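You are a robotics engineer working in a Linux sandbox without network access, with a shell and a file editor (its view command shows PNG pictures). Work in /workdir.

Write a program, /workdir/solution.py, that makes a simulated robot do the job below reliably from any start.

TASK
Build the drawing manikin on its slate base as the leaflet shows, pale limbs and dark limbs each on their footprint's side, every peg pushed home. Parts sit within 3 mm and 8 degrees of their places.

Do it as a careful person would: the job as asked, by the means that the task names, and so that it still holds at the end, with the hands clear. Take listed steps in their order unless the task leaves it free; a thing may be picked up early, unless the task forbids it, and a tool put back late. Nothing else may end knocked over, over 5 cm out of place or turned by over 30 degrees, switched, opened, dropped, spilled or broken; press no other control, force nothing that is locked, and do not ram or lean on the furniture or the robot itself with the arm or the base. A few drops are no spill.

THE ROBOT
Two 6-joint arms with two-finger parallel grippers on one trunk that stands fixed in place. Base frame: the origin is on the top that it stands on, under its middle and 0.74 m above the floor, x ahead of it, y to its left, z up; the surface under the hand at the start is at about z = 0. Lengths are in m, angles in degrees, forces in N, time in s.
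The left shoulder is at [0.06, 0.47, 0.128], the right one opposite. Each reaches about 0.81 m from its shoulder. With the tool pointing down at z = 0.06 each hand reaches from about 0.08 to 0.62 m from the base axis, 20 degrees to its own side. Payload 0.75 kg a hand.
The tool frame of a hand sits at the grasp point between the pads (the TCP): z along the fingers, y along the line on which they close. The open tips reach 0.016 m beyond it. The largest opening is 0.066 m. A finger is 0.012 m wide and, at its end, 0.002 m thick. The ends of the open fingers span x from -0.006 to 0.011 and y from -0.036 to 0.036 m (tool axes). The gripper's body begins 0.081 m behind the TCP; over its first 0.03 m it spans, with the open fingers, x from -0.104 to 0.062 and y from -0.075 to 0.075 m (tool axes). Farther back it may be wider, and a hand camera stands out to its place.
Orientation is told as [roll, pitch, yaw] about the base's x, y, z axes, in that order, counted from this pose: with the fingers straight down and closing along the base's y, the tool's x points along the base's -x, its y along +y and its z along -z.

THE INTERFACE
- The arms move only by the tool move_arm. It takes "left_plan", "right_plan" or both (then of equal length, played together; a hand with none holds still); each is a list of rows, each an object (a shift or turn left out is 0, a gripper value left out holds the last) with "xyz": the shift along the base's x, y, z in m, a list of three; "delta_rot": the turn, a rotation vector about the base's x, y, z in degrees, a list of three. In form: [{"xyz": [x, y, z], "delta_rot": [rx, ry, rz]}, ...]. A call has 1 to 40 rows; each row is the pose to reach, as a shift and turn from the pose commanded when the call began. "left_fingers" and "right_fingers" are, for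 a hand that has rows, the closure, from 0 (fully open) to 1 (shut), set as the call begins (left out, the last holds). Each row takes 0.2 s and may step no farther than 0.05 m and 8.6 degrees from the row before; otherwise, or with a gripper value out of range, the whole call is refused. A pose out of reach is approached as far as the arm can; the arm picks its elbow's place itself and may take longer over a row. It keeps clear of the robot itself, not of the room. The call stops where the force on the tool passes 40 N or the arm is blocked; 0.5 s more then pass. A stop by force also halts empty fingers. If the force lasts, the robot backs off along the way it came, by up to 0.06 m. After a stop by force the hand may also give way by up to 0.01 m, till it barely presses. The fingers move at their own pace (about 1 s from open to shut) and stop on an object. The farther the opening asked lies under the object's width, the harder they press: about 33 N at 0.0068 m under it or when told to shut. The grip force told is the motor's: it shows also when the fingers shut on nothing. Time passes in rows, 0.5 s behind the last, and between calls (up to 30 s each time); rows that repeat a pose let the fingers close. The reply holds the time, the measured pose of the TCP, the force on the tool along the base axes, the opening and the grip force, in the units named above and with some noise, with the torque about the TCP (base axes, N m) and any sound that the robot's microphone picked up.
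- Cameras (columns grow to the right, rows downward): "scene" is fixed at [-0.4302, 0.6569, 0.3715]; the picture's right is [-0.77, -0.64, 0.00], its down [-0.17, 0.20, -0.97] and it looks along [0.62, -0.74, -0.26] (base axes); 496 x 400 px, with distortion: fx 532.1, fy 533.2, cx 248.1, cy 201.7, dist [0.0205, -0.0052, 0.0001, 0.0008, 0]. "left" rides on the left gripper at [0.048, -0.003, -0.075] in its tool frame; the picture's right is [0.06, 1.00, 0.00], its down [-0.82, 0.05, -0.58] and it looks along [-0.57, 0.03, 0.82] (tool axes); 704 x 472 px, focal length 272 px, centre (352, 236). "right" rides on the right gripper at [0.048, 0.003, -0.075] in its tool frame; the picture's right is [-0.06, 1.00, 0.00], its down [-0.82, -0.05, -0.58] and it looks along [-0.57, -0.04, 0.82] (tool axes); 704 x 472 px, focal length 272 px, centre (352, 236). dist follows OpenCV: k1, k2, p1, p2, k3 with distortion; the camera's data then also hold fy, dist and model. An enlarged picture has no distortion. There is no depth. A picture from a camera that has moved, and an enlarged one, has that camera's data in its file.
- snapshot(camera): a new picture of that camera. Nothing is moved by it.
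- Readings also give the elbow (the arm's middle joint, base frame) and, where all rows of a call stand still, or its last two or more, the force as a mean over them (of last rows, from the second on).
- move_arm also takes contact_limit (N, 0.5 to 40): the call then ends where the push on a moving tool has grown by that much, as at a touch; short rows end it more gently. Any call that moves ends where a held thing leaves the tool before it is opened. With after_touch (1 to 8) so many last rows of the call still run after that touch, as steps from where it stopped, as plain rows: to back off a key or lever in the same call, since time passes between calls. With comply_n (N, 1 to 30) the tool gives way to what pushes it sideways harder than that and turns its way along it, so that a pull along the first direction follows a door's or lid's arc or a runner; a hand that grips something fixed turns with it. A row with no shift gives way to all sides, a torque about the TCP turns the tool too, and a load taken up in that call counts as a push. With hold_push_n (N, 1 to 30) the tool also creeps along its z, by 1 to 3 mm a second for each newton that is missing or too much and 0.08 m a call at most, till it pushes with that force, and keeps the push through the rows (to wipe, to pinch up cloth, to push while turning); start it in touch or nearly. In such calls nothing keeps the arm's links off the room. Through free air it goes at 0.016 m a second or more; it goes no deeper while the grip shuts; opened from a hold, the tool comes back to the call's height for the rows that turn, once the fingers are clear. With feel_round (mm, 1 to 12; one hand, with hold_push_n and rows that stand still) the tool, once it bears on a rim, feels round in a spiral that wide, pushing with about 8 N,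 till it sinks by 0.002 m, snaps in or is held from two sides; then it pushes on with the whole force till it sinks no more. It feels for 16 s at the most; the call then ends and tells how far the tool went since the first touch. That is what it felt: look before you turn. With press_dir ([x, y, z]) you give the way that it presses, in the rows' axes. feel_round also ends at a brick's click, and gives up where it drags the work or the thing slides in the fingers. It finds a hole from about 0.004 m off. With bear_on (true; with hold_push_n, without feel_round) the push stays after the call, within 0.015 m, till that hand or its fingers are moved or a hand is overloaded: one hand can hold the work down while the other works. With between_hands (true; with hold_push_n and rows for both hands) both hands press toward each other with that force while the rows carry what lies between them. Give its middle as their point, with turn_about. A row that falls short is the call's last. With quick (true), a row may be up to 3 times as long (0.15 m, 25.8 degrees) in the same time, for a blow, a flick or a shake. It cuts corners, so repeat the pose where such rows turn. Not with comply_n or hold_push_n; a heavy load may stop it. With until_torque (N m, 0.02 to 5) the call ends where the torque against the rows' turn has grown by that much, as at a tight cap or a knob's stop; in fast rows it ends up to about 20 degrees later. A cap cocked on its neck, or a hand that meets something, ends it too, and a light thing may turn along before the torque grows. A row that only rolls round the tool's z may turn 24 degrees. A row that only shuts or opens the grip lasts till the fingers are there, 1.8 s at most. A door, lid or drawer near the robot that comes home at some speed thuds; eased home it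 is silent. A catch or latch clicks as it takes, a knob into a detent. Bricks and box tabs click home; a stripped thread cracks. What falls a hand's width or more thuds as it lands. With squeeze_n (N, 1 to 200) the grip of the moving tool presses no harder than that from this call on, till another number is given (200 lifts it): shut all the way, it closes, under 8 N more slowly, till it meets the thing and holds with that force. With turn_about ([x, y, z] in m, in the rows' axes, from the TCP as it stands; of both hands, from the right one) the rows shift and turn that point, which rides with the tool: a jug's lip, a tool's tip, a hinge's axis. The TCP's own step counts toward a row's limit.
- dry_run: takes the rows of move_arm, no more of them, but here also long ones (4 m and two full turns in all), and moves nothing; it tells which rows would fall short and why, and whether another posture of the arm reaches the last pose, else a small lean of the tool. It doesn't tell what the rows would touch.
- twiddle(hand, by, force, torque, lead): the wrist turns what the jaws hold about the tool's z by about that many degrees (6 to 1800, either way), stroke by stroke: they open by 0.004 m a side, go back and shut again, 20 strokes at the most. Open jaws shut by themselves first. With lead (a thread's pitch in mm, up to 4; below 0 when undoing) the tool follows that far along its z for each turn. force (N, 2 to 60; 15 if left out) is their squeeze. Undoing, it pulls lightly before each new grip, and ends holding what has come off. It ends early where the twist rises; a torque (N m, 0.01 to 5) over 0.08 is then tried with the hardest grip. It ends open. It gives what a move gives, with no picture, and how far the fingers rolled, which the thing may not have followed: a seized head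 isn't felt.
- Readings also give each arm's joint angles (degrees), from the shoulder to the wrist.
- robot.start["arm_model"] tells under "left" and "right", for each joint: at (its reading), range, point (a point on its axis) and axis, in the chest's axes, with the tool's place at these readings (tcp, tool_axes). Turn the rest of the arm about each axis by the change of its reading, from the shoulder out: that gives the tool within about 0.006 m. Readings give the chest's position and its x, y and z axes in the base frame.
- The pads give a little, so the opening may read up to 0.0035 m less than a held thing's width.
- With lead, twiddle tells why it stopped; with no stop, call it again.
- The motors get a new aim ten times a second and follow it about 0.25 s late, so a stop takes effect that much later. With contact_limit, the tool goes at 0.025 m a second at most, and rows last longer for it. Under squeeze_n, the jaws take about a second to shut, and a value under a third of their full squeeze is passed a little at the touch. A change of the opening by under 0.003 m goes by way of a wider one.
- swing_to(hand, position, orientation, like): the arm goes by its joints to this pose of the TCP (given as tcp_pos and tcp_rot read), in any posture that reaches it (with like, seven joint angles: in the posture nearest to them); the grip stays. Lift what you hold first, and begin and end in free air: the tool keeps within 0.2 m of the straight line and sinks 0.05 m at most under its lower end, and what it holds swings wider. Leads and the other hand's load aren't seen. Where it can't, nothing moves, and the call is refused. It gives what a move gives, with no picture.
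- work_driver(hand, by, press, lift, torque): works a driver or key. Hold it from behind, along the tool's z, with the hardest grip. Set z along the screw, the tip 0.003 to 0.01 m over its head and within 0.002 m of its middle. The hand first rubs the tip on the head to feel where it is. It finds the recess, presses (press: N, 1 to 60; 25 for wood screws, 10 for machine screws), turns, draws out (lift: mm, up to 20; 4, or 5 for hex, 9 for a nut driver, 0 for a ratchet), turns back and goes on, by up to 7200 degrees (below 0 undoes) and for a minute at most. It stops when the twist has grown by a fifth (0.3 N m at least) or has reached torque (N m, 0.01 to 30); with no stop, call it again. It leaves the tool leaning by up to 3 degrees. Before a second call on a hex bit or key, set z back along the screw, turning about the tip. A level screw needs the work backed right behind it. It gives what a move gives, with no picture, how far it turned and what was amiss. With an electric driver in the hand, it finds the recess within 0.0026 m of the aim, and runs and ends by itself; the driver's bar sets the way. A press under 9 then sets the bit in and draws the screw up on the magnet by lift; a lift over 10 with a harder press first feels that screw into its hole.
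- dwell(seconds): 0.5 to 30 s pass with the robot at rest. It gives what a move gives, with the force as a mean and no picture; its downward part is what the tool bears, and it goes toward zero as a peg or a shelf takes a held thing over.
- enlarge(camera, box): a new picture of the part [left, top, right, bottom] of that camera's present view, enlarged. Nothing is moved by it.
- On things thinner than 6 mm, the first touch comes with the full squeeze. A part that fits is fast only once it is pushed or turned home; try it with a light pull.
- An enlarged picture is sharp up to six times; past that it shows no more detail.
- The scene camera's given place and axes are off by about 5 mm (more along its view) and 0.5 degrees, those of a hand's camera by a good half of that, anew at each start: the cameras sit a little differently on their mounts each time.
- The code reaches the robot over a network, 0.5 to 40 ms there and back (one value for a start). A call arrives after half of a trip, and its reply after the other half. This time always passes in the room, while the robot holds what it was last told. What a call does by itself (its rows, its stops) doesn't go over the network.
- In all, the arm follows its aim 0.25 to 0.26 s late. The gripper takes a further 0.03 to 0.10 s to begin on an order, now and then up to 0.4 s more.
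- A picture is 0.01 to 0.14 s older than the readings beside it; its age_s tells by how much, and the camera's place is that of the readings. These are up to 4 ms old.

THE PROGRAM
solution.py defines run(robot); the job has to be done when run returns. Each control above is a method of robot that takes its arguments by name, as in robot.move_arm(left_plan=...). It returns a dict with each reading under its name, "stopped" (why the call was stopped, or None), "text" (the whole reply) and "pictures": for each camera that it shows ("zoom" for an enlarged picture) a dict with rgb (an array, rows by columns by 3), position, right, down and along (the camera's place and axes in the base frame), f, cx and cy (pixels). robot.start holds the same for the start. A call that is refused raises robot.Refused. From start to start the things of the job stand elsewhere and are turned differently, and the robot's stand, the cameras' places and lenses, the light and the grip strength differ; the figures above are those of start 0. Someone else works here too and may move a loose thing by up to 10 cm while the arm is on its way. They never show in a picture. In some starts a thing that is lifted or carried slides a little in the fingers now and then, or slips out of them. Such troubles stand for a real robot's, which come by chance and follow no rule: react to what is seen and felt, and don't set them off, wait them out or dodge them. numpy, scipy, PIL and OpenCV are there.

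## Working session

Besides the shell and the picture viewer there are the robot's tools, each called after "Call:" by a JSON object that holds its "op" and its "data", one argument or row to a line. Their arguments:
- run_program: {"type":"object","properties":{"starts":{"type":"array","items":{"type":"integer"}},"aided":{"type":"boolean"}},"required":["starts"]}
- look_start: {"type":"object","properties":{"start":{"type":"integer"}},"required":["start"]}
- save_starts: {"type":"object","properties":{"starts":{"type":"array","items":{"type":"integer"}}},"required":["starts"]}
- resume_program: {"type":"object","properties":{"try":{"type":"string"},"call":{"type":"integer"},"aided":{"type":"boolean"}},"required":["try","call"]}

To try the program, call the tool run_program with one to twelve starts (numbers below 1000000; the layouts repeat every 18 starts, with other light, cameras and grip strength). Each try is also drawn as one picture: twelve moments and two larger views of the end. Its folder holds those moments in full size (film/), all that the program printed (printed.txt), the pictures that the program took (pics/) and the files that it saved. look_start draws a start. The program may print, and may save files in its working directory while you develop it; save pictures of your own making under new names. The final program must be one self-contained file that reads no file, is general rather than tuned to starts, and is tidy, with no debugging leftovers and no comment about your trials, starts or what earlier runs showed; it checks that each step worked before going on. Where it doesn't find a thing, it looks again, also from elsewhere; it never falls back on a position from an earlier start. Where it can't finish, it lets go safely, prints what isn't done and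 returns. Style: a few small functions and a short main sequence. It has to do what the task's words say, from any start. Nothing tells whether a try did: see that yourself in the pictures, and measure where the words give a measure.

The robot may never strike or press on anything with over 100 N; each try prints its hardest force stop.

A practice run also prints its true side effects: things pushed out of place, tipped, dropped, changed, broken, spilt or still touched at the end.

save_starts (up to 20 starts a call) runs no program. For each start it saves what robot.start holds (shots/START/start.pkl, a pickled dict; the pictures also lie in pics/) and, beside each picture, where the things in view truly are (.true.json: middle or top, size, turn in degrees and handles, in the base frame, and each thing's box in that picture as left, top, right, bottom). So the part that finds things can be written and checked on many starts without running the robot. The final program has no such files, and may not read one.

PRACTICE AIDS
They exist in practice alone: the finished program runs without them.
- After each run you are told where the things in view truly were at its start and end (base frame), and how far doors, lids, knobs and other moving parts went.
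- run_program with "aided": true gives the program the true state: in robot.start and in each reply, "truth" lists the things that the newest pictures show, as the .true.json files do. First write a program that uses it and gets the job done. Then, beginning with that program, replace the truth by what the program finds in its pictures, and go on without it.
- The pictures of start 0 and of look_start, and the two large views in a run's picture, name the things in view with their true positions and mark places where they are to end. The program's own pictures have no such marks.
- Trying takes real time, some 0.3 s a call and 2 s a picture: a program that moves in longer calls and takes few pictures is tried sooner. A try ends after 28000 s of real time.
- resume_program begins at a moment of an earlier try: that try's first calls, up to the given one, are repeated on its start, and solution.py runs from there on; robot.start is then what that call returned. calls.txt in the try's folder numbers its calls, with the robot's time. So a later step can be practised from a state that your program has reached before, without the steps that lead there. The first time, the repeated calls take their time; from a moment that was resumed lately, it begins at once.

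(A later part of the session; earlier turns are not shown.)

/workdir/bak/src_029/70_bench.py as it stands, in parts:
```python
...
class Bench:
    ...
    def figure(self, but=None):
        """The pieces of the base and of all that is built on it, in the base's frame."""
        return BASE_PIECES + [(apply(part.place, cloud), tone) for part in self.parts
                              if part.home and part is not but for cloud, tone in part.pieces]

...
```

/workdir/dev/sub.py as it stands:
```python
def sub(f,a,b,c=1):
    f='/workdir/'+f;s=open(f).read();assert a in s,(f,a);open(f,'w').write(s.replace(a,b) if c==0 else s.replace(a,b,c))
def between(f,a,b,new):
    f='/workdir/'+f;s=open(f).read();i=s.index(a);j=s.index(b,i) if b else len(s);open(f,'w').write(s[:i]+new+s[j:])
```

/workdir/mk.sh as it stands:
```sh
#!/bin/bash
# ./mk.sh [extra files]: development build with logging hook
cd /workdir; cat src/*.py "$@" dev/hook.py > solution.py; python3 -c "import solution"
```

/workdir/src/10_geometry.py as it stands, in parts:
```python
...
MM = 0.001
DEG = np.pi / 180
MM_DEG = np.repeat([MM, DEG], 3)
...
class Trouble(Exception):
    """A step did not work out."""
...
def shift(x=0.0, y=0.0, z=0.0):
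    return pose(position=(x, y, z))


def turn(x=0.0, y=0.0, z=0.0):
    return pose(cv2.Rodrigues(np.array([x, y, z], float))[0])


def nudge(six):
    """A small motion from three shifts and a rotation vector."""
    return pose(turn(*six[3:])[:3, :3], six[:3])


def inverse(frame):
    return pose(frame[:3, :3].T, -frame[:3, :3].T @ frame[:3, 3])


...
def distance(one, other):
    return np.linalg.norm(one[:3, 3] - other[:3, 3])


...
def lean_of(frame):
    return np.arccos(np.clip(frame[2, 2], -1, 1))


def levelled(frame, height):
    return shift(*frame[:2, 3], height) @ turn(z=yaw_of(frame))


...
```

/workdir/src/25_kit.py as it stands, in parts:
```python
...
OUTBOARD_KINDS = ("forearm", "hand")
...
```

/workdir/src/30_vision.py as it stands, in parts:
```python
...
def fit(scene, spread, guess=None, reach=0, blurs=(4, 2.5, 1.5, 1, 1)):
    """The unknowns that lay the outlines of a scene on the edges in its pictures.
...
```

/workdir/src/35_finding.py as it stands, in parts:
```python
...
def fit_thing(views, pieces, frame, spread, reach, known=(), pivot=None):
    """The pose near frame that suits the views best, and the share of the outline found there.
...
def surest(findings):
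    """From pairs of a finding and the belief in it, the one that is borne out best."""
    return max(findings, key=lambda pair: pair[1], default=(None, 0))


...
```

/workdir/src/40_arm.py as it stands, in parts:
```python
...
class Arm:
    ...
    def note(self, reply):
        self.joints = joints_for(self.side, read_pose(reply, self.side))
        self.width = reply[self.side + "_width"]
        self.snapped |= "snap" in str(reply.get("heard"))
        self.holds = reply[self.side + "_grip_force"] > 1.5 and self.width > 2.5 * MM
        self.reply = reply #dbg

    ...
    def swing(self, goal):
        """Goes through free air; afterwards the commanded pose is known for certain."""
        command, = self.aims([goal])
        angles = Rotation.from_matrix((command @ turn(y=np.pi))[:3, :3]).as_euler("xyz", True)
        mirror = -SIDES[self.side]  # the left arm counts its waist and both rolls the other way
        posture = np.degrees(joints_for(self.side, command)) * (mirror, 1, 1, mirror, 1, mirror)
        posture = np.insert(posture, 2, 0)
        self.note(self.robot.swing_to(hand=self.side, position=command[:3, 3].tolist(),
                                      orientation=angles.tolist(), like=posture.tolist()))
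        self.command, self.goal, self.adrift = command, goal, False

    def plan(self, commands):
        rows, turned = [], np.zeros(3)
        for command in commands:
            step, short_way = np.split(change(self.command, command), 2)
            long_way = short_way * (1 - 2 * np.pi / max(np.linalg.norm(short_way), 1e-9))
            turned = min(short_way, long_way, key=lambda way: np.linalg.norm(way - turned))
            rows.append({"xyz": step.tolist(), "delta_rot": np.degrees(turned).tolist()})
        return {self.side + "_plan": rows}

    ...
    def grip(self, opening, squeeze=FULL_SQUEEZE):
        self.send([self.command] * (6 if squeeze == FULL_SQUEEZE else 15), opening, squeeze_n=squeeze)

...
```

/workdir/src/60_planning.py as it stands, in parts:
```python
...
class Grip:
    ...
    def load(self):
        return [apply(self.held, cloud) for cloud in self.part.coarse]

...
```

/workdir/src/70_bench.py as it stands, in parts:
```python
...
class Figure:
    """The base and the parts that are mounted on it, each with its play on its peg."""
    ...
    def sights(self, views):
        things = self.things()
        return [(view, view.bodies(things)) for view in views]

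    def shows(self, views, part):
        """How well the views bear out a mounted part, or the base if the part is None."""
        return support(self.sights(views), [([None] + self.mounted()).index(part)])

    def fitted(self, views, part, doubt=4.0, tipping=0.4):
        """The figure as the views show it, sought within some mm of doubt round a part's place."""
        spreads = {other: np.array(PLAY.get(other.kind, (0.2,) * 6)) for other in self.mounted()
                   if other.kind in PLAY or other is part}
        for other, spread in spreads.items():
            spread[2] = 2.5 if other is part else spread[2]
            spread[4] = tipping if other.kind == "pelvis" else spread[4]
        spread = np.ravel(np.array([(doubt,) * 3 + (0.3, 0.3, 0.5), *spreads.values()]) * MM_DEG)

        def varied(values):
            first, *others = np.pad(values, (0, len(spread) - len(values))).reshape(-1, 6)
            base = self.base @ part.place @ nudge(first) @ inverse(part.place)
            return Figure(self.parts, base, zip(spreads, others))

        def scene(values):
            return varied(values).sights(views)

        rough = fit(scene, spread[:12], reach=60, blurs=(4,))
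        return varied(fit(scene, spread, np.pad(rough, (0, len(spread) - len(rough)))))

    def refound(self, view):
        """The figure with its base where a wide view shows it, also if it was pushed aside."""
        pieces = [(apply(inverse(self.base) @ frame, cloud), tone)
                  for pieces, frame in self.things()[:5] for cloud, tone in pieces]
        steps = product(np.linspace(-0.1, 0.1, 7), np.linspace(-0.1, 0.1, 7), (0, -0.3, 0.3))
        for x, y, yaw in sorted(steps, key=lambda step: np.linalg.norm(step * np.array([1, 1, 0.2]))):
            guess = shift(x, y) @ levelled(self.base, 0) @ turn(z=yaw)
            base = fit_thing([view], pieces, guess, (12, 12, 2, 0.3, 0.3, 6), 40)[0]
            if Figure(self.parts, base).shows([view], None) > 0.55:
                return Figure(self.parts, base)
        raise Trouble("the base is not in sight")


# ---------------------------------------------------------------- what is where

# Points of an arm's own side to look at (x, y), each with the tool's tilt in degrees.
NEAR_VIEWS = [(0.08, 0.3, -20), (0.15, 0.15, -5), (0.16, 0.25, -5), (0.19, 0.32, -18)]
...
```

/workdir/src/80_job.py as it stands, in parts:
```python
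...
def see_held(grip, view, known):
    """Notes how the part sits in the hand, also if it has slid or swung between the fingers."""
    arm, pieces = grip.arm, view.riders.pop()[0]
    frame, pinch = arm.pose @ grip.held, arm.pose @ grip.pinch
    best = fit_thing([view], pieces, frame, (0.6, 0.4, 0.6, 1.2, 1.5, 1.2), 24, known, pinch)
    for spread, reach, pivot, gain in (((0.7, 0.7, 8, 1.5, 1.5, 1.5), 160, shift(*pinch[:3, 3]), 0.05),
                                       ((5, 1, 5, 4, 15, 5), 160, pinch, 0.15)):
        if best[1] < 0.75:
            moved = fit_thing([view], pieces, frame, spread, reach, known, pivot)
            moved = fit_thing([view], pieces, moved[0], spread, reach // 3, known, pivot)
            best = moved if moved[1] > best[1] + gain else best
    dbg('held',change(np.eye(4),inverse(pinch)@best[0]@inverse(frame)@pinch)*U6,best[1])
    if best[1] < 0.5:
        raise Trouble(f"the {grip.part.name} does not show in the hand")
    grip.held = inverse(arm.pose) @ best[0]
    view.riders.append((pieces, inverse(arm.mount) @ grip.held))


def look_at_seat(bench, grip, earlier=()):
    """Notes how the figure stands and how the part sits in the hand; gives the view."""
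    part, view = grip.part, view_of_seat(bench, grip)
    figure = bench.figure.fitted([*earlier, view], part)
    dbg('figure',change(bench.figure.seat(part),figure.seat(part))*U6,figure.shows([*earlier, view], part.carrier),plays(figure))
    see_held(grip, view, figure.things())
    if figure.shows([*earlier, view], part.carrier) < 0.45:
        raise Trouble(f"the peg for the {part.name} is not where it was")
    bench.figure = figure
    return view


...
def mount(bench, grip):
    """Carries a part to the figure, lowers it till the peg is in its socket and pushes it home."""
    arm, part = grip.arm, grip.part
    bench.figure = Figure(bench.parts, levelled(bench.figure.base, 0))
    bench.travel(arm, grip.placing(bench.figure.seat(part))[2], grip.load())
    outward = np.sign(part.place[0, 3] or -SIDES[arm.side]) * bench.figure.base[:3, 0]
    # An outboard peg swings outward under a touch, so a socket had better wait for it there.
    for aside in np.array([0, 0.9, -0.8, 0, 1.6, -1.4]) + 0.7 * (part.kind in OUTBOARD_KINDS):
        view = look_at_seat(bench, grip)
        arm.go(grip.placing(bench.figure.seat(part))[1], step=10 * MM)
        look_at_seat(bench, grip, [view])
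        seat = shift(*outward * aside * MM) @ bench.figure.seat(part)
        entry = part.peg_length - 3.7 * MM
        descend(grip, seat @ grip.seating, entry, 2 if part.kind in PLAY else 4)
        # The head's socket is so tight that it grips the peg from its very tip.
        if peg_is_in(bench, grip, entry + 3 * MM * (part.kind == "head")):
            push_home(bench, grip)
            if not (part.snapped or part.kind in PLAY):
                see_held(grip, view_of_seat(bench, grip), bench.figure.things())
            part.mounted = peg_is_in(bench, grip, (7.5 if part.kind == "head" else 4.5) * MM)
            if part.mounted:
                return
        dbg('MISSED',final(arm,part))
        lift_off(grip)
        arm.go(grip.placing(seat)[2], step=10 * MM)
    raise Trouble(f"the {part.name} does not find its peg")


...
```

```bash
cd /workdir && cat src/50_calibration.py; sed -n 1,60p runs/041_start85/dbg.txt | grep -v "stops so far': 1}" | cut -c1-420 | head -32; python3 - <<'E'
import pickle,numpy as np
L=pickle.load(open('runs/041_start85/log.pkl','rb'))['log']
for i in range(17,23):
    e=L[i]; r=e.get('reply',{})
    kw={k:(v if not k.endswith('plan') else len(v)) for k,v in e['kw'].items()}
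    print(i,e['name'],kw, r.get('t'),r.get('right_tcp_pos'),r.get('right_tcp_rot'),r.get('right_joint angles'),r.get('right_contact_force'),r.get('left_tcp_pos'))
print(np.round([x['xyz']+x['delta_rot'] for x in L[19]['kw']['right_plan']],3))
print(L[19]['reply']['text'])
E
```

```text
# ---------------------------------------------------------------- calibration

WORK_SPOT = np.array([0.17, 0.0, 0.02])  # where the hands look first: between the arms, ahead
# Views of the base: turn away from the arm's plane and tilt in degrees, and distance.
CALIBRATION_VIEWS = [(0, -5, 0.24), (55, 15, 0.27), (0, 35, 0.28), (-55, 15, 0.27), (0, 28, 0.38)]


def bearing(side, point):
    return np.arctan2(*(point - shoulder(side))[1::-1])


def vantage(side, point, swerve=0.0, tilt=0.0, away=0.3):
    """A pose of the tool in which its camera has a point in plain view."""
    ahead = away * np.array([-np.sin(12 * DEG), 0, np.cos(12 * DEG)]) + [0.048, 0, -0.075]
    return tool_pose(point, bearing(side, point) + swerve, tilt) @ shift(*-ahead)


def rest_pose(side):
    return tool_pose((0.2, 0.33 * SIDES[side], 0.25), -45 * DEG * SIDES[side], 0)


def calibrate_mount(arm):
    """Finds how the camera sits on the hand, from the outlines of the fingers."""
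    views = []
    for opening in (20 * MM, OPEN):
        arm.grip(opening)
        views.append(arm.look(box=[18, 0, 686, 448]))

    def scene(six):
        return [(view, [(view.riders[0][0], inverse(arm.told_mount @ nudge(six)))])
                for view in views]

    six = fit(scene, np.multiply((3, 3, 3, 0.4, 0.4, 0.4), MM_DEG), reach=24)
    dbg('mount',six*U6,support(scene(six), [0]))
    if support(scene(six), [0]) < 0.5:
        raise Trouble(f"the {arm.side} camera does not show the fingers")
    arm.mount, arm.white = arm.told_mount @ nudge(six), white_of(views[-1])


def sight_base(arm, point, away=0.33, swerve=0.0, tilt=0.0):
    """Looks for the base round a point: the joints' readings and its pose in the tool's frame."""
    for more in np.arange(0, 41, 5) * DEG:
        tool = vantage(arm.side, point, swerve, tilt + more, away)
        if joints_for(arm.side, tool)[2] > JOINT_RANGE[0, 2] + 10 * DEG:
            break
    arm.goal = arm.pose
    arm.go(tool, step=30 * MM)
    base = see_base(arm.look())
    return None if base is None else (arm, arm.joints, inverse(arm.pose) @ base)


def solve_offsets(arms, sightings):
    """Sets the joints' offsets with which all sightings show one level base; gives that base."""
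    def seen(arm, joints, base):
        return forward(arm.side, joints + arm.offset) @ base

    def misses(values):
        for arm, offset in zip(arms, values[3:].reshape(-1, 6)):
            arm.offset = offset
        base = shift(*values[:2]) @ turn(z=values[2])
        errors = [change(base, seen(*sighting)) / MM_DEG for sighting in sightings]
        return np.append(np.divide(errors, (1.5, 1.5, 1.5, 0.5, 0.5, 0.3)), values[3:] / (2.5 * DEG))

    last = seen(*sightings[-1])
    start = np.r_[last[:2, 3], yaw_of(last), np.ravel([arm.offset for arm in arms])]
    values = least_squares(misses, start, loss="soft_l1").x
    dbg('offsets',values[:2]*1000,values[2:]/DEG,np.abs(misses(values)[:-12]).max())
    if np.abs(misses(values)).max() > 5:
        raise Trouble("the views of the base do not agree")
    return shift(*values[:2]) @ turn(z=values[2])


def calibrate(arms):
    """Measures the errors of both cameras and arms on the bare base; gives the base's pose."""
    sightings = []
    for arm in arms:
        arm.offset = np.zeros(6)
        arm.swing(rest_pose(arm.side))
    for arm in arms:
        calibrate_mount(arm)
        places = [WORK_SPOT + (x, y * SIDES[arm.side], 0)
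                  for x, y in ((0, 0.05), (0, -0.04), (0, 0.14), (0.08, 0.05), (-0.07, 0.05))]
        sighting = next(filter(None, (sight_base(arm, place) for place in places)), None)
        if sighting is None:
            raise Trouble("the base is not in sight")
        sightings.append(sighting)
        base = solve_offsets(arms, sightings)
        for swerve, tilt, away in CALIBRATION_VIEWS:
            sighting = sight_base(arm, base[:3, 3], away, swerve * DEG, tilt * DEG)
            if sighting is not None:
                sightings.append(sighting)
                base = solve_offsets(arms, sightings)
        arm.go(rest_pose(arm.side), step=30 * MM)
        if sum(sighting[0] is arm for sighting in sightings) < 5:
            raise Trouble("the base showed in too few views")
    return base


[6] mount [-2.26  0.03 -6.65 -0.04  0.27 -0.06] 0.94
[8] offsets [163.81  -8.59] [-71.22  -0.     0.23   0.11   2.09  -0.17  -0.01   0.     0.     0.     0.     0.     0.  ] 0.13
[10] offsets [165.77 -11.35] [-71.11  -0.     0.72  -0.51   2.24  -0.12  -0.13   0.     0.     0.     0.     0.     0.  ] 0.42
[12] offsets [164.69 -10.52] [-71.03   0.     0.4    0.03   2.13  -0.31  -0.27   0.     0.     0.     0.     0.     0.  ] 0.62
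[14] offsets [164.03 -11.08] [-70.92  -0.     0.45  -0.05   2.04  -0.28  -0.39   0.     0.     0.     0.     0.     0.  ] 0.77
[16] offsets [164.   -10.78] [-70.79   0.     0.47  -0.12   2.03  -0.18  -0.5    0.     0.     0.     0.     0.     0.  ] 0.81
[18] offsets [164.08 -11.05] [-70.77   0.     0.53  -0.21   2.02  -0.16  -0.5    0.     0.     0.     0.     0.     0.  ] 0.82
[20] NOTE move_arm {'stopped': 'stopped in row 6 (right hand): the arm was blocked; the commanded pose is now the measured one', 'stops so far': 1, 'stopped in row 6 (right hand)': 'the arm was blocked; the commanded pose is now the measured one'}
[20] TROUBLE stopped in row 6 (right hand): the arm was blocked; the commanded pose is now the measured one
[26] mount [-2.31  0.05 -6.67 -0.03  0.29 -0.05] 0.95
[28] offsets [161.57  -9.48] [-71.28  -0.     0.26   0.13   1.85  -0.21  -0.     0.     0.     0.     0.     0.     0.  ] 0.12
[30] offsets [164.82 -11.47] [-70.73  -0.     0.68  -0.41   2.08  -0.15  -0.55   0.     0.     0.     0.     0.     0.  ] 0.55
[32] offsets [164.46 -10.95] [-70.84  -0.     0.48  -0.06   2.07  -0.29  -0.48   0.     0.     0.     0.     0.     0.  ] 0.58
[34] offsets [163.99 -11.64] [-70.94  -0.     0.49  -0.09   2.02  -0.33  -0.39   0.     0.     0.     0.     0.     0.  ] 0.68
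[36] offsets [163.88 -11.25] [-70.81  -0.     0.5   -0.14   1.99  -0.23  -0.49   0.     0.     0.     0.     0.     0.  ] 0.75
[38] offsets [163.93 -11.22] [-70.83  -0.     0.51  -0.15   1.99  -0.21  -0.46   0.     0.     0.     0.     0.     0.  ] 0.76
[43] mount [-0.67 -1.98 -2.07  0.43 -0.21 -0.11] 0.94
[45] offsets [156.33 -13.12] [-71.75  -0.91   0.56  -0.21   1.98  -0.21  -0.45   2.65   1.36  -1.66  -5.46  -0.69  -0.33] 0.76
[47] offsets [158.24 -12.96] [-71.49  -0.69   0.59  -0.25   1.98  -0.21  -0.49   2.33   1.55  -2.01  -5.45  -0.62  -0.94] 0.75
[49] offsets [159.14 -13.09] [-71.35  -0.59   0.63  -0.3    1.98  -0.21  -0.54   2.38   1.19  -1.39  -5.6   -1.05  -0.99] 0.83
[51] offsets [160.19 -13.55] [-71.14  -0.48   0.73  -0.42   1.98  -0.2   -0.64   2.25   0.98  -1.02  -5.63  -1.24  -1.34] 1.00
[53] offsets [160.33 -13.89] [-71.08  -0.47   0.78  -0.48   1.98  -0.19  -0.69   2.21   1.03  -1.1   -5.65  -1.16  -1.46] 0.92
[55] offsets [160.38 -14.2 ] [-71.04  -0.47   0.82  -0.54   1.98  -0.19  -0.73   2.2    1.    -1.05  -5.64  -1.13  -1.5 ] 0.99
[56] route 0.00 22.00 114.00
[58] route 0.00 22.00 114.00
[60] route 0.00 22.00 114.00
[62] route 0.00 22.00 114.00
[64] route 0.00 22.00 114.00
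[65] route 0.00 22.00 114.00
[67] route 0.00 22.00 114.00
[69] route 0.00 22.00 114.00
[71] route 0.00 22.00 114.00
17 enlarge {'camera': 'left', 'box': [132, 0, 572, 295]} None None None None None None
18 move_arm {'left_plan': 9} 29.0 [0.3833, -0.1256, 0.3597] [2.2, -12.8, 39.7] [46.5, 38.7, 0.0, 1.5, 0.9, 126.9, 7.1] [-0.5, -0.4, -5.2] [0.1936, 0.3265, 0.2496]
19 move_arm {'right_plan': 6, 'squeeze_n': 200, 'right_fingers': 0.696969696969697} 31.8 [0.3843, -0.1246, 0.3559] [2.1, -12.2, 39.8] [46.5, 38.7, 0.0, 2.4, 0.9, 126.6, 7.1] [-6.5, -6.0, -12.7] [0.1938, 0.3265, 0.25]
20 swing_to {'hand': 'left', 'position': [0.20154910408083598, 0.3286950749248025, 0.2547570680876401], 'orientation': [0.21569435267426826, -0.742854734738339, -44.9441769416929], 'like': [45.16891736050215, -30.354666509215566, 0.0, 113.16023123749548, -0.21999999999999786, 96.45238506994986, 0.19999999999997867]} 32.6 [0.3844, -0.1245, 0.3558] [2.1, -12.2, 39.8] [46.5, 38.7, 0.0, 2.4, 0.9, 126.6, 7.1] [-6.3, -6.7, -12.8] [0.1996, 0.3298, 0.2504]
21 swing_to {'hand': 'right', 'position': [0.2007175463915625, -0.33119081464232936, 0.2529356171484629], 'orientation': [-0.22209631197783336, -1.0701292110491136, 45.00698591085089], 'like': [44.82999999999998, -31.06347034667697, 0.0, 113.9802312374954, -0.21999999999999875, 96.01238506994986, -0.2000000000000055]} 35.5 [0.2013, -0.3304, 0.2508] [-0.1, -0.2, 45.1] [44.8, -30.4, 0.0, 114.0, -0.1, 96.2, -0.3] [4.6, 5.2, 5.5] [0.1999, 0.3297, 0.2508]
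22 move_arm {'left_plan': 6, 'squeeze_n': 200, 'left_fingers': 0.696969696969697} 37.9 [0.2011, -0.3306, 0.2503] [-0.1, -0.2, 45.1] [44.8, -30.4, 0.0, 114.1, -0.1, 96.2, -0.3] [3.2, 4.5, 4.8] [0.2005, 0.3299, 0.2514]
[[0. 0. 0. 0. 0. 0.]
 [0. 0. 0. 0. 0. 0.]
 [0. 0. 0. 0. 0. 0.]
 [0. 0. 0. 0. 0. 0.]
 [0. 0. 0. 0. 0. 0.]
 [0. 0. 0. 0. 0. 0.]]
t: 31.8
left_tcp_pos: [0.1938, 0.3265, 0.25]
left_tcp_rot: [-2.1, -0.4, -45.7]
left_contact_force: [1.0, 0.9, -1.2]
left_mean force: [-3.77, 2.71, -5.76]
left_wrist_torque: [-0.1, -0.01, -0.05]
left_width: 0.066
left_grip_force: 0.1
left_joint angles: [44.9, -31.0, 0.0, 114.5, 2.1, 96.1, -0.6]
left_elbow: [-0.0129, 0.5429, 0.4161]
right_tcp_pos: [0.3843, -0.1246, 0.3559]
right_tcp_rot: [2.1, -12.2, 39.8]
right_contact_force: [-6.5, -6.0, -12.7]
right_mean force: [-0.62, -0.52, -4.83]
right_wrist_torque: [-0.17, 0.27, 0.09]
right_width: 0.02
right_grip_force: 0.1
right_joint angles: [46.5, 38.7, 0.0, 2.4, 0.9, 126.6, 7.1]
right_elbow: [0.221, -0.3, 0.3249]
right joints allow a turn about the tool's z of: [0.0, 0.0]
chest position: [-0.0, 0.0001, 0.128]
chest axes: [[1.0, 0.0, 0.0], [0.0, 1.0, 0.0], [0.0, 0.0, 1.0]]
stops so far: 1
stopped in row 6 (right hand): the arm was blocked; the commanded pose is now the measured one
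```

```bash
cd /workdir && python3 - <<'E'
import pickle,numpy as np,glob
D=pickle.load(open('runs/041_start85/log.pkl','rb'));L=D['log']
print({k:v for k,v in D['start'].items() if k.startswith('right') or k.startswith('left_tcp')})
for i in range(0,3):
    e=L[i]; r=e.get('reply',{})
    kw={k:(np.round(v,2).tolist() if isinstance(v,list) else v) for k,v in e['kw'].items() if not k.endswith('plan')}
    print(i,e['name'],kw, r.get('t'),r.get('right_tcp_pos'),r.get('right_tcp_rot'),r.get('right_joint angles'),r.get('right_contact_force'),r.get('left_tcp_pos'))
print(L[1]['reply']['text'][-500:])
for r in sorted(glob.glob('runs/03[4-9]*')+glob.glob('runs/041*')):
    D=pickle.load(open(r+'/log.pkl','rb'));s=D['start']
    if s['t']>0: continue
    errs=[np.linalg.norm(np.subtract(e['kw']['position'],e['reply'][e['kw']['hand']+'_tcp_pos'])) for e in D['log'] if e['name']=='swing_to' and 'reply' in e]
    print(r[5:],s['left_tcp_pos'],s['right_tcp_pos'],len(errs),np.round(max(errs),3))
E
```

```text
{'left_tcp_pos': [0.3472, 0.3328, 0.2561], 'left_tcp_rot': [0.4, 0.6, -0.1], 'right_tcp_pos': [0.3515, -0.0254, 0.2106], 'right_tcp_rot': [-1.0, 0.8, 0.4], 'right_contact_force': [-0.7, 0.2, -1.2], 'right_wrist_torque': [-0.19, 0.18, -0.02], 'right_width': 0.066, 'right_grip_force': 0.0, 'right_joint angles': [56.7, 51.4, 0.0, 10.5, 0.2, 119.5, 56.3], 'right_elbow': [0.209, -0.243, 0.269]}
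0 swing_to {'hand': 'left', 'position': [0.2, 0.33, 0.25], 'orientation': [-0.15, -0.63, -45.39], 'like': [45.17, -31.06, 0.0, 113.98, 0.15, 96.45, -0.2]} 1.8 [0.3509, -0.026, 0.2142] [-0.6, 0.5, 0.4] [56.7, 52.9, 0.0, 6.4, 0.2, 121.4, 56.4] [4.8, 6.7, 7.0] [0.1999, 0.3295, 0.2506]
1 swing_to {'hand': 'right', 'position': [0.2, -0.33, 0.25], 'orientation': [-0.19, -1.07, 45.01], 'like': [44.83, -31.06, 0.0, 113.98, -0.19, 96.01, -0.2]} 4.5 [0.3853, -0.1234, 0.3536] [2.1, -12.0, 39.7] [46.5, 39.2, 0.0, 1.9, 0.8, 126.7, 7.1] [2.6, 2.5, -5.2] [0.1994, 0.3298, 0.2501]
2 move_arm {'squeeze_n': 200, 'left_fingers': 0.696969696969697} 6.9 [0.385, -0.1239, 0.3545] [2.1, -12.2, 39.7] [46.5, 39.2, 0.0, 1.8, 0.8, 126.8, 7.1] [2.1, 3.1, -5.5] [0.1989, 0.3305, 0.2503]
e: 0.0
left_joint angles: [44.9, -30.2, 0.0, 114.0, 0.2, 96.5, 0.0]
left_elbow: [-0.0109, 0.5401, 0.4172]
right_tcp_pos: [0.3853, -0.1234, 0.3536]
right_tcp_rot: [2.1, -12.0, 39.7]
right_contact_force: [2.6, 2.5, -5.2]
right_wrist_torque: [0.19, -0.27, -0.11]
right_width: 0.066
right_grip_force: 0.1
right_joint angles: [46.5, 39.2, 0.0, 1.9, 0.8, 126.7, 7.1]
right_elbow: [0.222, -0.2991, 0.3229]
chest position: [-0.0, 0.0001, 0.128]
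chest axes: [[1.0, 0.0, 0.0], [0.0, 1.0, 0.0], [0.0, 0.0, 1.0]]
034_start0 [0.3302, 0.1238, 0.2478] [0.3959, -0.4708, 0.2448] 22 0.022
034_start1 [0.3616, 0.2079, 0.2167] [0.2777, -0.076, 0.2599] 31 0.017
034_start11 [0.2975, 0.2939, 0.3422] [0.2844, -0.0483, 0.261] 18 0.019
034_start15 [0.3685, 0.1958, 0.2172] [0.3952, -0.4695, 0.2116] 21 0.015
034_start3 [0.3091, 0.2821, 0.3304] [0.2886, -0.0012, 0.2153] 18 0.021
034_start9 [0.3153, 0.4322, 0.3213] [0.3955, -0.47, 0.2034] 18 0.021
035_start10 [0.3659, 0.2001, 0.2166] [0.3955, -0.4707, 0.2112] 3 0.01
035_start4 [0.3446, 0.4087, 0.3358] [0.3953, -0.4707, 0.2034] 7 0.009
035_start5 [0.2897, 0.3567, 0.3485] [0.396, -0.4712, 0.2034] 7 0.007
035_start6 [0.3368, 0.3496, 0.2463] [0.3951, -0.4691, 0.2033] 7 0.008
035_start8 [0.3625, 0.3617, 0.2789] [0.3514, -0.0367, 0.2149] 11 0.009
036_start10 [0.3659, 0.2001, 0.2166] [0.3955, -0.4707, 0.2112] 18 0.007
036_start13 [0.3477, 0.338, 0.2601] [0.2883, 0.0019, 0.215] 15 0.006
036_start4 [0.3446, 0.4087, 0.3358] [0.3953, -0.4707, 0.2034] 18 0.013
036_start5 [0.2897, 0.3567, 0.3485] [0.396, -0.4712, 0.2034] 16 0.014
036_start6 [0.3368, 0.3496, 0.2463] [0.3951, -0.4691, 0.2033] 15 0.006
036_start8 [0.3625, 0.3617, 0.2789] [0.3514, -0.0367, 0.2149] 18 0.011
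037_start12 [0.2744, 0.0898, 0.2743] [0.3964, -0.4697, 0.2705] 32 0.023
037_start14 [0.4242, 0.3499, 0.2173] [0.2886, 0.0081, 0.2148] 4 0.015
037_start16 [0.3389, 0.097, 0.2467] [0.396, -0.4699, 0.2409] 27 0.018
037_start17 [0.3201, 0.4861, 0.2699] [0.3955, -0.4696, 0.2036] 31 0.018
037_start2 [0.3359, 0.1063, 0.2164] [0.3239, -0.1408, 0.2559] 26 0.017
037_start7 [0.3198, 0.2692, 0.2641] [0.2893, -0.0017, 0.2149] 25 0.017
038_start38 [0.3335, 0.1135, 0.2159] [0.3248, -0.1369, 0.2162] 18 0.018
038_start40 [0.3471, 0.4096, 0.2387] [0.3954, -0.4707, 0.2033] 19 0.021
038_start41 [0.2616, 0.3986, 0.3221] [0.3959, -0.471, 0.2032] 33 0.02
038_start42 [0.2726, 0.3733, 0.3095] [0.3951, -0.4694, 0.2031] 23 0.023
038_start43 [0.367, 0.36, 0.2735] [0.3954, -0.47, 0.203] 19 0.019
038_start44 [0.2754, 0.3154, 0.3236] [0.3956, -0.4704, 0.2031] 18 0.017
038_start46 [0.3729, 0.1868, 0.2166] [0.3955, -0.4708, 0.2115] 18 0.023
038_start48 [0.3411, 0.0909, 0.2366] [0.3957, -0.4696, 0.2329] 24 0.021
038_start49 [0.287, 0.207, 0.2777] [0.2842, -0.0461, 0.2437] 19 0.016
038_start50 [0.3068, 0.2843, 0.3186] [0.2888, 0.0041, 0.215] 18 0.021
038_start52 [0.3364, 0.1039, 0.2163] [0.3957, -0.4701, 0.2104] 21 0.019
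038_start53 [0.2785, 0.3788, 0.2908] [0.3955, -0.4695, 0.2036] 18 0.017
039_start54 [0.3188, 0.1522, 0.2723] [0.3963, -0.4708, 0.2687] 24 0.02
039_start59 [0.3113, 0.4857, 0.2393] [0.3958, -0.4712, 0.2032] 19 0.021
039_start61 [0.3822, 0.3783, 0.2677] [0.3954, -0.4699, 0.2032] 14 0.017
039_start66 [0.3414, 0.0893, 0.216] [0.3954, -0.4696, 0.2119] 48 0.019
039_start67 [0.2735, 0.2246, 0.3056] [0.3457, -0.0663, 0.2155] 23 0.018
039_start68 [0.2812, 0.214, 0.2941] [0.3484, -0.0541, 0.2151] 22 0.017
039_start69 [0.328, 0.1294, 0.2167] [0.3956, -0.4694, 0.2115] 23 0.02
039_start70 [0.3247, 0.1376, 0.2418] [0.3957, -0.47, 0.236] 30 0.018
041_start72 [0.3272, 0.132, 0.2572] [0.3962, -0.4708, 0.254] 18 0.023
041_start73 [0.307, 0.1743, 0.2718] [0.3379, -0.0976, 0.2161] 18 0.019
041_start75 [0.3353, 0.249, 0.2178] [0.288, -0.0172, 0.2157] 19 0.018
041_start77 [0.2995, 0.3539, 0.2477] [0.396, -0.4712, 0.2032] 18 0.023
041_start79 [0.2859, 0.3053, 0.3441] [0.3522, -0.0289, 0.2149] 18 0.017
041_start81 [0.3996, 0.418, 0.2404] [0.3956, -0.4701, 0.2036] 19 0.019
041_start83 [0.2853, 0.2092, 0.3199] [0.2878, -0.0215, 0.2153] 18 0.018
041_start84 [0.3405, 0.0925, 0.216] [0.3953, -0.4698, 0.2118] 12 0.024
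041_start85 [0.3472, 0.3328, 0.2561] [0.3515, -0.0254, 0.2106] 21 0.296
041_start87 [0.3237, 0.14, 0.2171] [0.3954, -0.4693, 0.2119] 20 0.025
041_start88 [0.3382, 0.0984, 0.2158] [0.3953, -0.4699, 0.2099] 15 0.021
041_start89 [0.3336, 0.3493, 0.3099] [0.3954, -0.4695, 0.2036] 18 0.02
```

```bash
cd /workdir && grep -A8 "base is not in sight" runs/041_start79/dbg.txt | cut -c1-160; python3 dev/ov.py 041_start88 3 0.8 135 137 p137 && cp /tmp/a.png /tmp/b.png && python3 - <<'E'
import pickle,cv2,numpy as np
O=pickle.load(open('runs/041_start79/ov.pkl','rb'))
x=[cv2.imdecode(b,1)[::-1,::-1] for n,b in O if n==646]
print(len(x))
y=[cv2.imdecode(b,1)[::-1,::-1] for n,b in O if n>646][0]
b=cv2.imread('/tmp/b.png');a=cv2.resize(np.hstack([x[0],x[1],y]),(b.shape[1],b.shape[0]))
cv2.imwrite('/tmp/a.png',np.vstack([a,b]))
E
```

```text
[646] TROUBLE the base is not in sight
[646] route 0.00 22.00 114.00
[650] check [ 0.27  0.16 -1.06  0.68  0.64  0.49] 0.63 0.84  pp(0.0,0.0,-0.1,0.2) pu(0.3,-0.4,0.5,-0.3) du(0.1,0.4,0.8,0.3) pf(0.0,0.1,0.0,0.0) df(-0.7,0.3,0.0,
[650] ===== dark hand 650
[650] route 0.00 22.00 114.00
[654] check [-1.89 -0.72 -1.04 -0.08 -1.02 -0.26] 0.59 0.84  pp(0.0,-0.1,0.1,0.1) pu(0.2,-0.2,0.1,0.2) du(0.1,-0.1,1.1,0.2) pf(0.0,-0.0,-0.0,-0.0) df(-0.0,-0.1,
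[654] route 0.00 22.00 114.00
[655] route 0.00 22.00 114.00
[659] check [-0.24  0.57 -0.09 -0.14 -0.04  0.01] 0.78 0.90  pp(0.0,-0.1,-0.0,0.0) ph(-0.1,-0.0,-0.0,-0.0) pu(0.1,-0.1,0.9,-0.0) du(0.1,-0.1,0.9,-0.2) pf(-0.1,0
147
```

View /tmp/a.png

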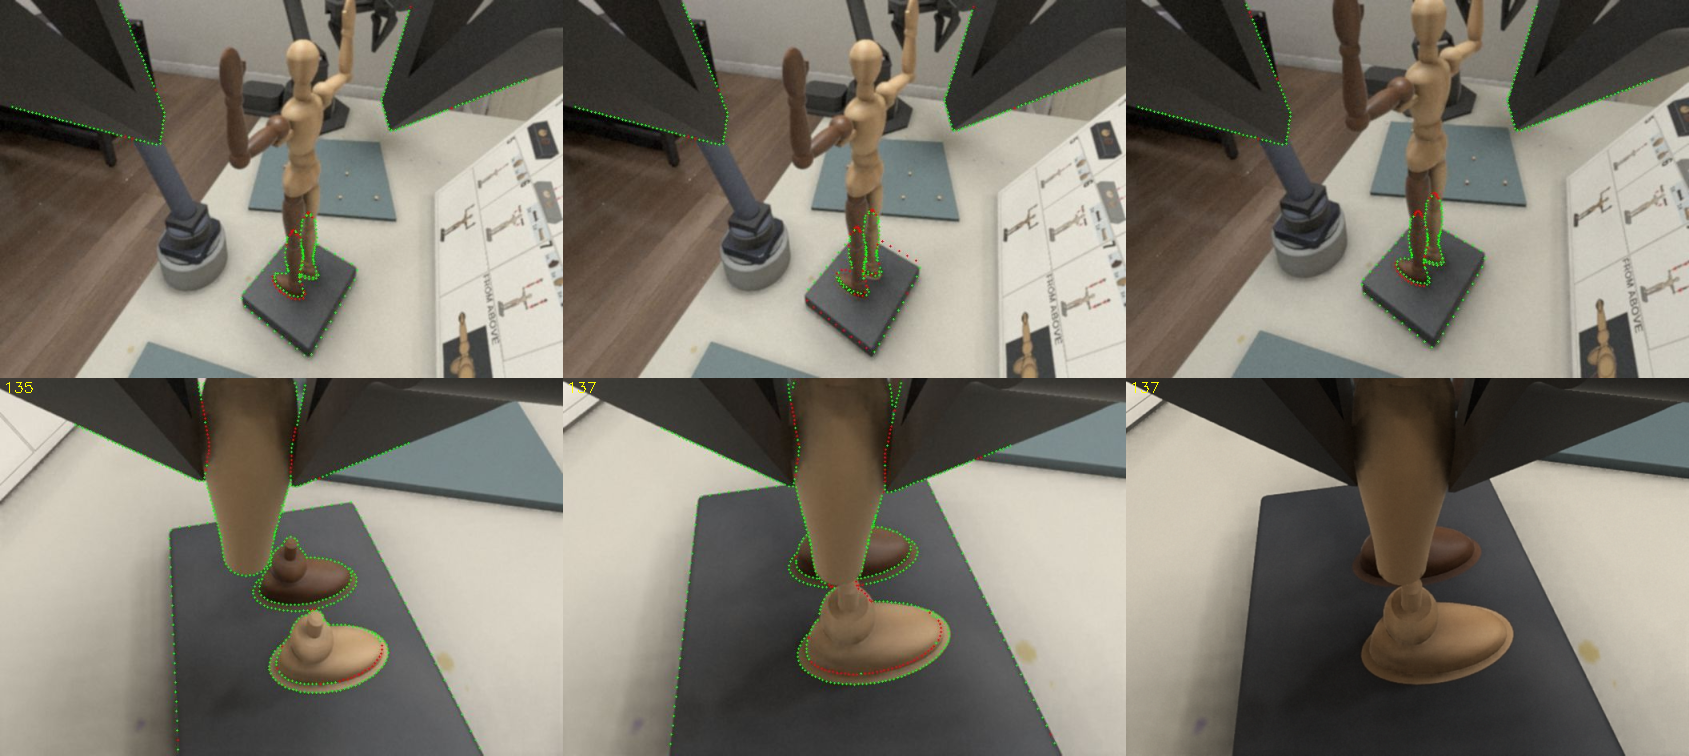

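```bash
cd /workdir && python3 - <<'E'
exec(open('dev/sub.py').read())
J='src/80_job.py';B='src/70_bench.py'
between(B,"        spread = np.ravel(np.array([(doubt,)","        rough = fit(",'''        spread = np.ravel(np.array([(doubt,) * 3 + (0.3, 0.3, 0.5), *spreads.values()]) * MM_DEG)
        spread = np.append(spread, [0.5 * MM] * 3)  # for the camera's place in the earlier views

        def varied(values, view=views[-1]):
            values = np.pad(values, (0, len(spread) - len(values)))
            first, *others = values[:-3].reshape(-1, 6)
            base = self.base @ part.place @ nudge(first) @ inverse(part.place)
            slip = values[-3:] * (view is not views[-1])
            return Figure(self.parts, shift(*slip) @ base, zip(spreads, others))

        def scene(values):
            return [sight for view in views for sight in varied(values, view).sights([view])]

''')
between(B,"        for x, y, yaw in sorted(steps","\n\n# ---------------------------------------------------------------- what is where",'''        findings = []
        for x, y, yaw in sorted(steps, key=lambda step: np.linalg.norm(step * np.array([1, 1, 0.2]))):
            guess = shift(x, y) @ levelled(self.base, 0) @ turn(z=yaw)
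            base = fit_thing([view], pieces, guess, (12, 12, 2, 0.3, 0.3, 6), 40)[0]
            findings.append((base, Figure(self.parts, base).shows([view], None)))
            if findings[-1][1] > 0.55:
                break
        base, share = surest(findings)
        if share < 0.4:
            raise Trouble("the base is not in sight")
        return Figure(self.parts, base)
''')
sub(J,"""    if figure.shows([*earlier, view], part.carrier) < 0.45:
""","""    # A foot has the colour of its footprint, so less of its outline shows.
    if figure.shows([view], part.carrier) < (0.25 if part.kind == "shin" else 0.45):
""")
sub(J,"figure.shows([*earlier, view], part.carrier),plays","figure.shows([view], part.carrier),plays")
sub(J,"""    view.riders.append((pieces, inverse(arm.mount) @ grip.held))

""","""    view.riders.append((pieces, inverse(arm.mount) @ grip.held))
    if lean_of(best[0]) > 12 * DEG:
        raise Trouble(f"the {grip.part.name} has swung round in the hand")

""")
sub(J,'entry + 3 * MM * (part.kind == "head")','entry + 2.2 * MM * (part.kind == "head")')
sub(J,"+ 0.7 * (part.kind in OUTBOARD_KINDS)","+ 0.5 * (part.kind in OUTBOARD_KINDS)")
between('src/40_arm.py',"        self.note(self.robot.swing_to(","    def plan(",'''        self.command, self.goal, self.adrift = command, goal, False
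        for _ in range(3):  # an arm that was stretched out may get stuck on the way
            self.note(self.robot.swing_to(hand=self.side, position=command[:3, 3].tolist(),
                                          orientation=angles.tolist(), like=posture.tolist()))
            if distance(goal, self.pose) < 50 * MM:
                return
        raise Trouble(f"the {self.side} arm does not swing to its place")

''')
E
sed -n '/def swing/,/def plan/p' src/40_arm.py
```

```text
    def swing(self, goal):
        """Goes through free air; afterwards the commanded pose is known for certain."""
        command, = self.aims([goal])
        angles = Rotation.from_matrix((command @ turn(y=np.pi))[:3, :3]).as_euler("xyz", True)
        mirror = -SIDES[self.side]  # the left arm counts its waist and both rolls the other way
        posture = np.degrees(joints_for(self.side, command)) * (mirror, 1, 1, mirror, 1, mirror)
        posture = np.insert(posture, 2, 0)
        self.command, self.goal, self.adrift = command, goal, False
        for _ in range(3):  # an arm that was stretched out may get stuck on the way
            self.note(self.robot.swing_to(hand=self.side, position=command[:3, 3].tolist(),
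                                          orientation=angles.tolist(), like=posture.tolist()))
            if distance(goal, self.pose) < 50 * MM:
                return
        raise Trouble(f"the {self.side} arm does not swing to its place")

    def plan(self, commands):
```

```bash
cd /workdir && python3 - <<'E'
exec(open('dev/sub.py').read())
A='src/40_arm.py'
sub(A,"""        self.command, self.goal, self.adrift = command, goal, False
        for _""","        for _")
sub(A,"            if distance(goal, self.pose) < 50","            self.command, self.goal, self.adrift = command, goal, False\n            if distance(goal, self.pose) < 50")
E
./mk.sh && cp -r src bak/src_042; grep -h "\] figure" runs/041*/dbg.txt | sed 's/.*\] \([01]\.[0-9]*\).*/\1/' | sort -n | head -12 | tr '\n' ' '
```

```text
0.43 0.46 0.48 0.51 0.51 0.53 0.54 0.55 0.55 0.56 0.57 0.57 
```

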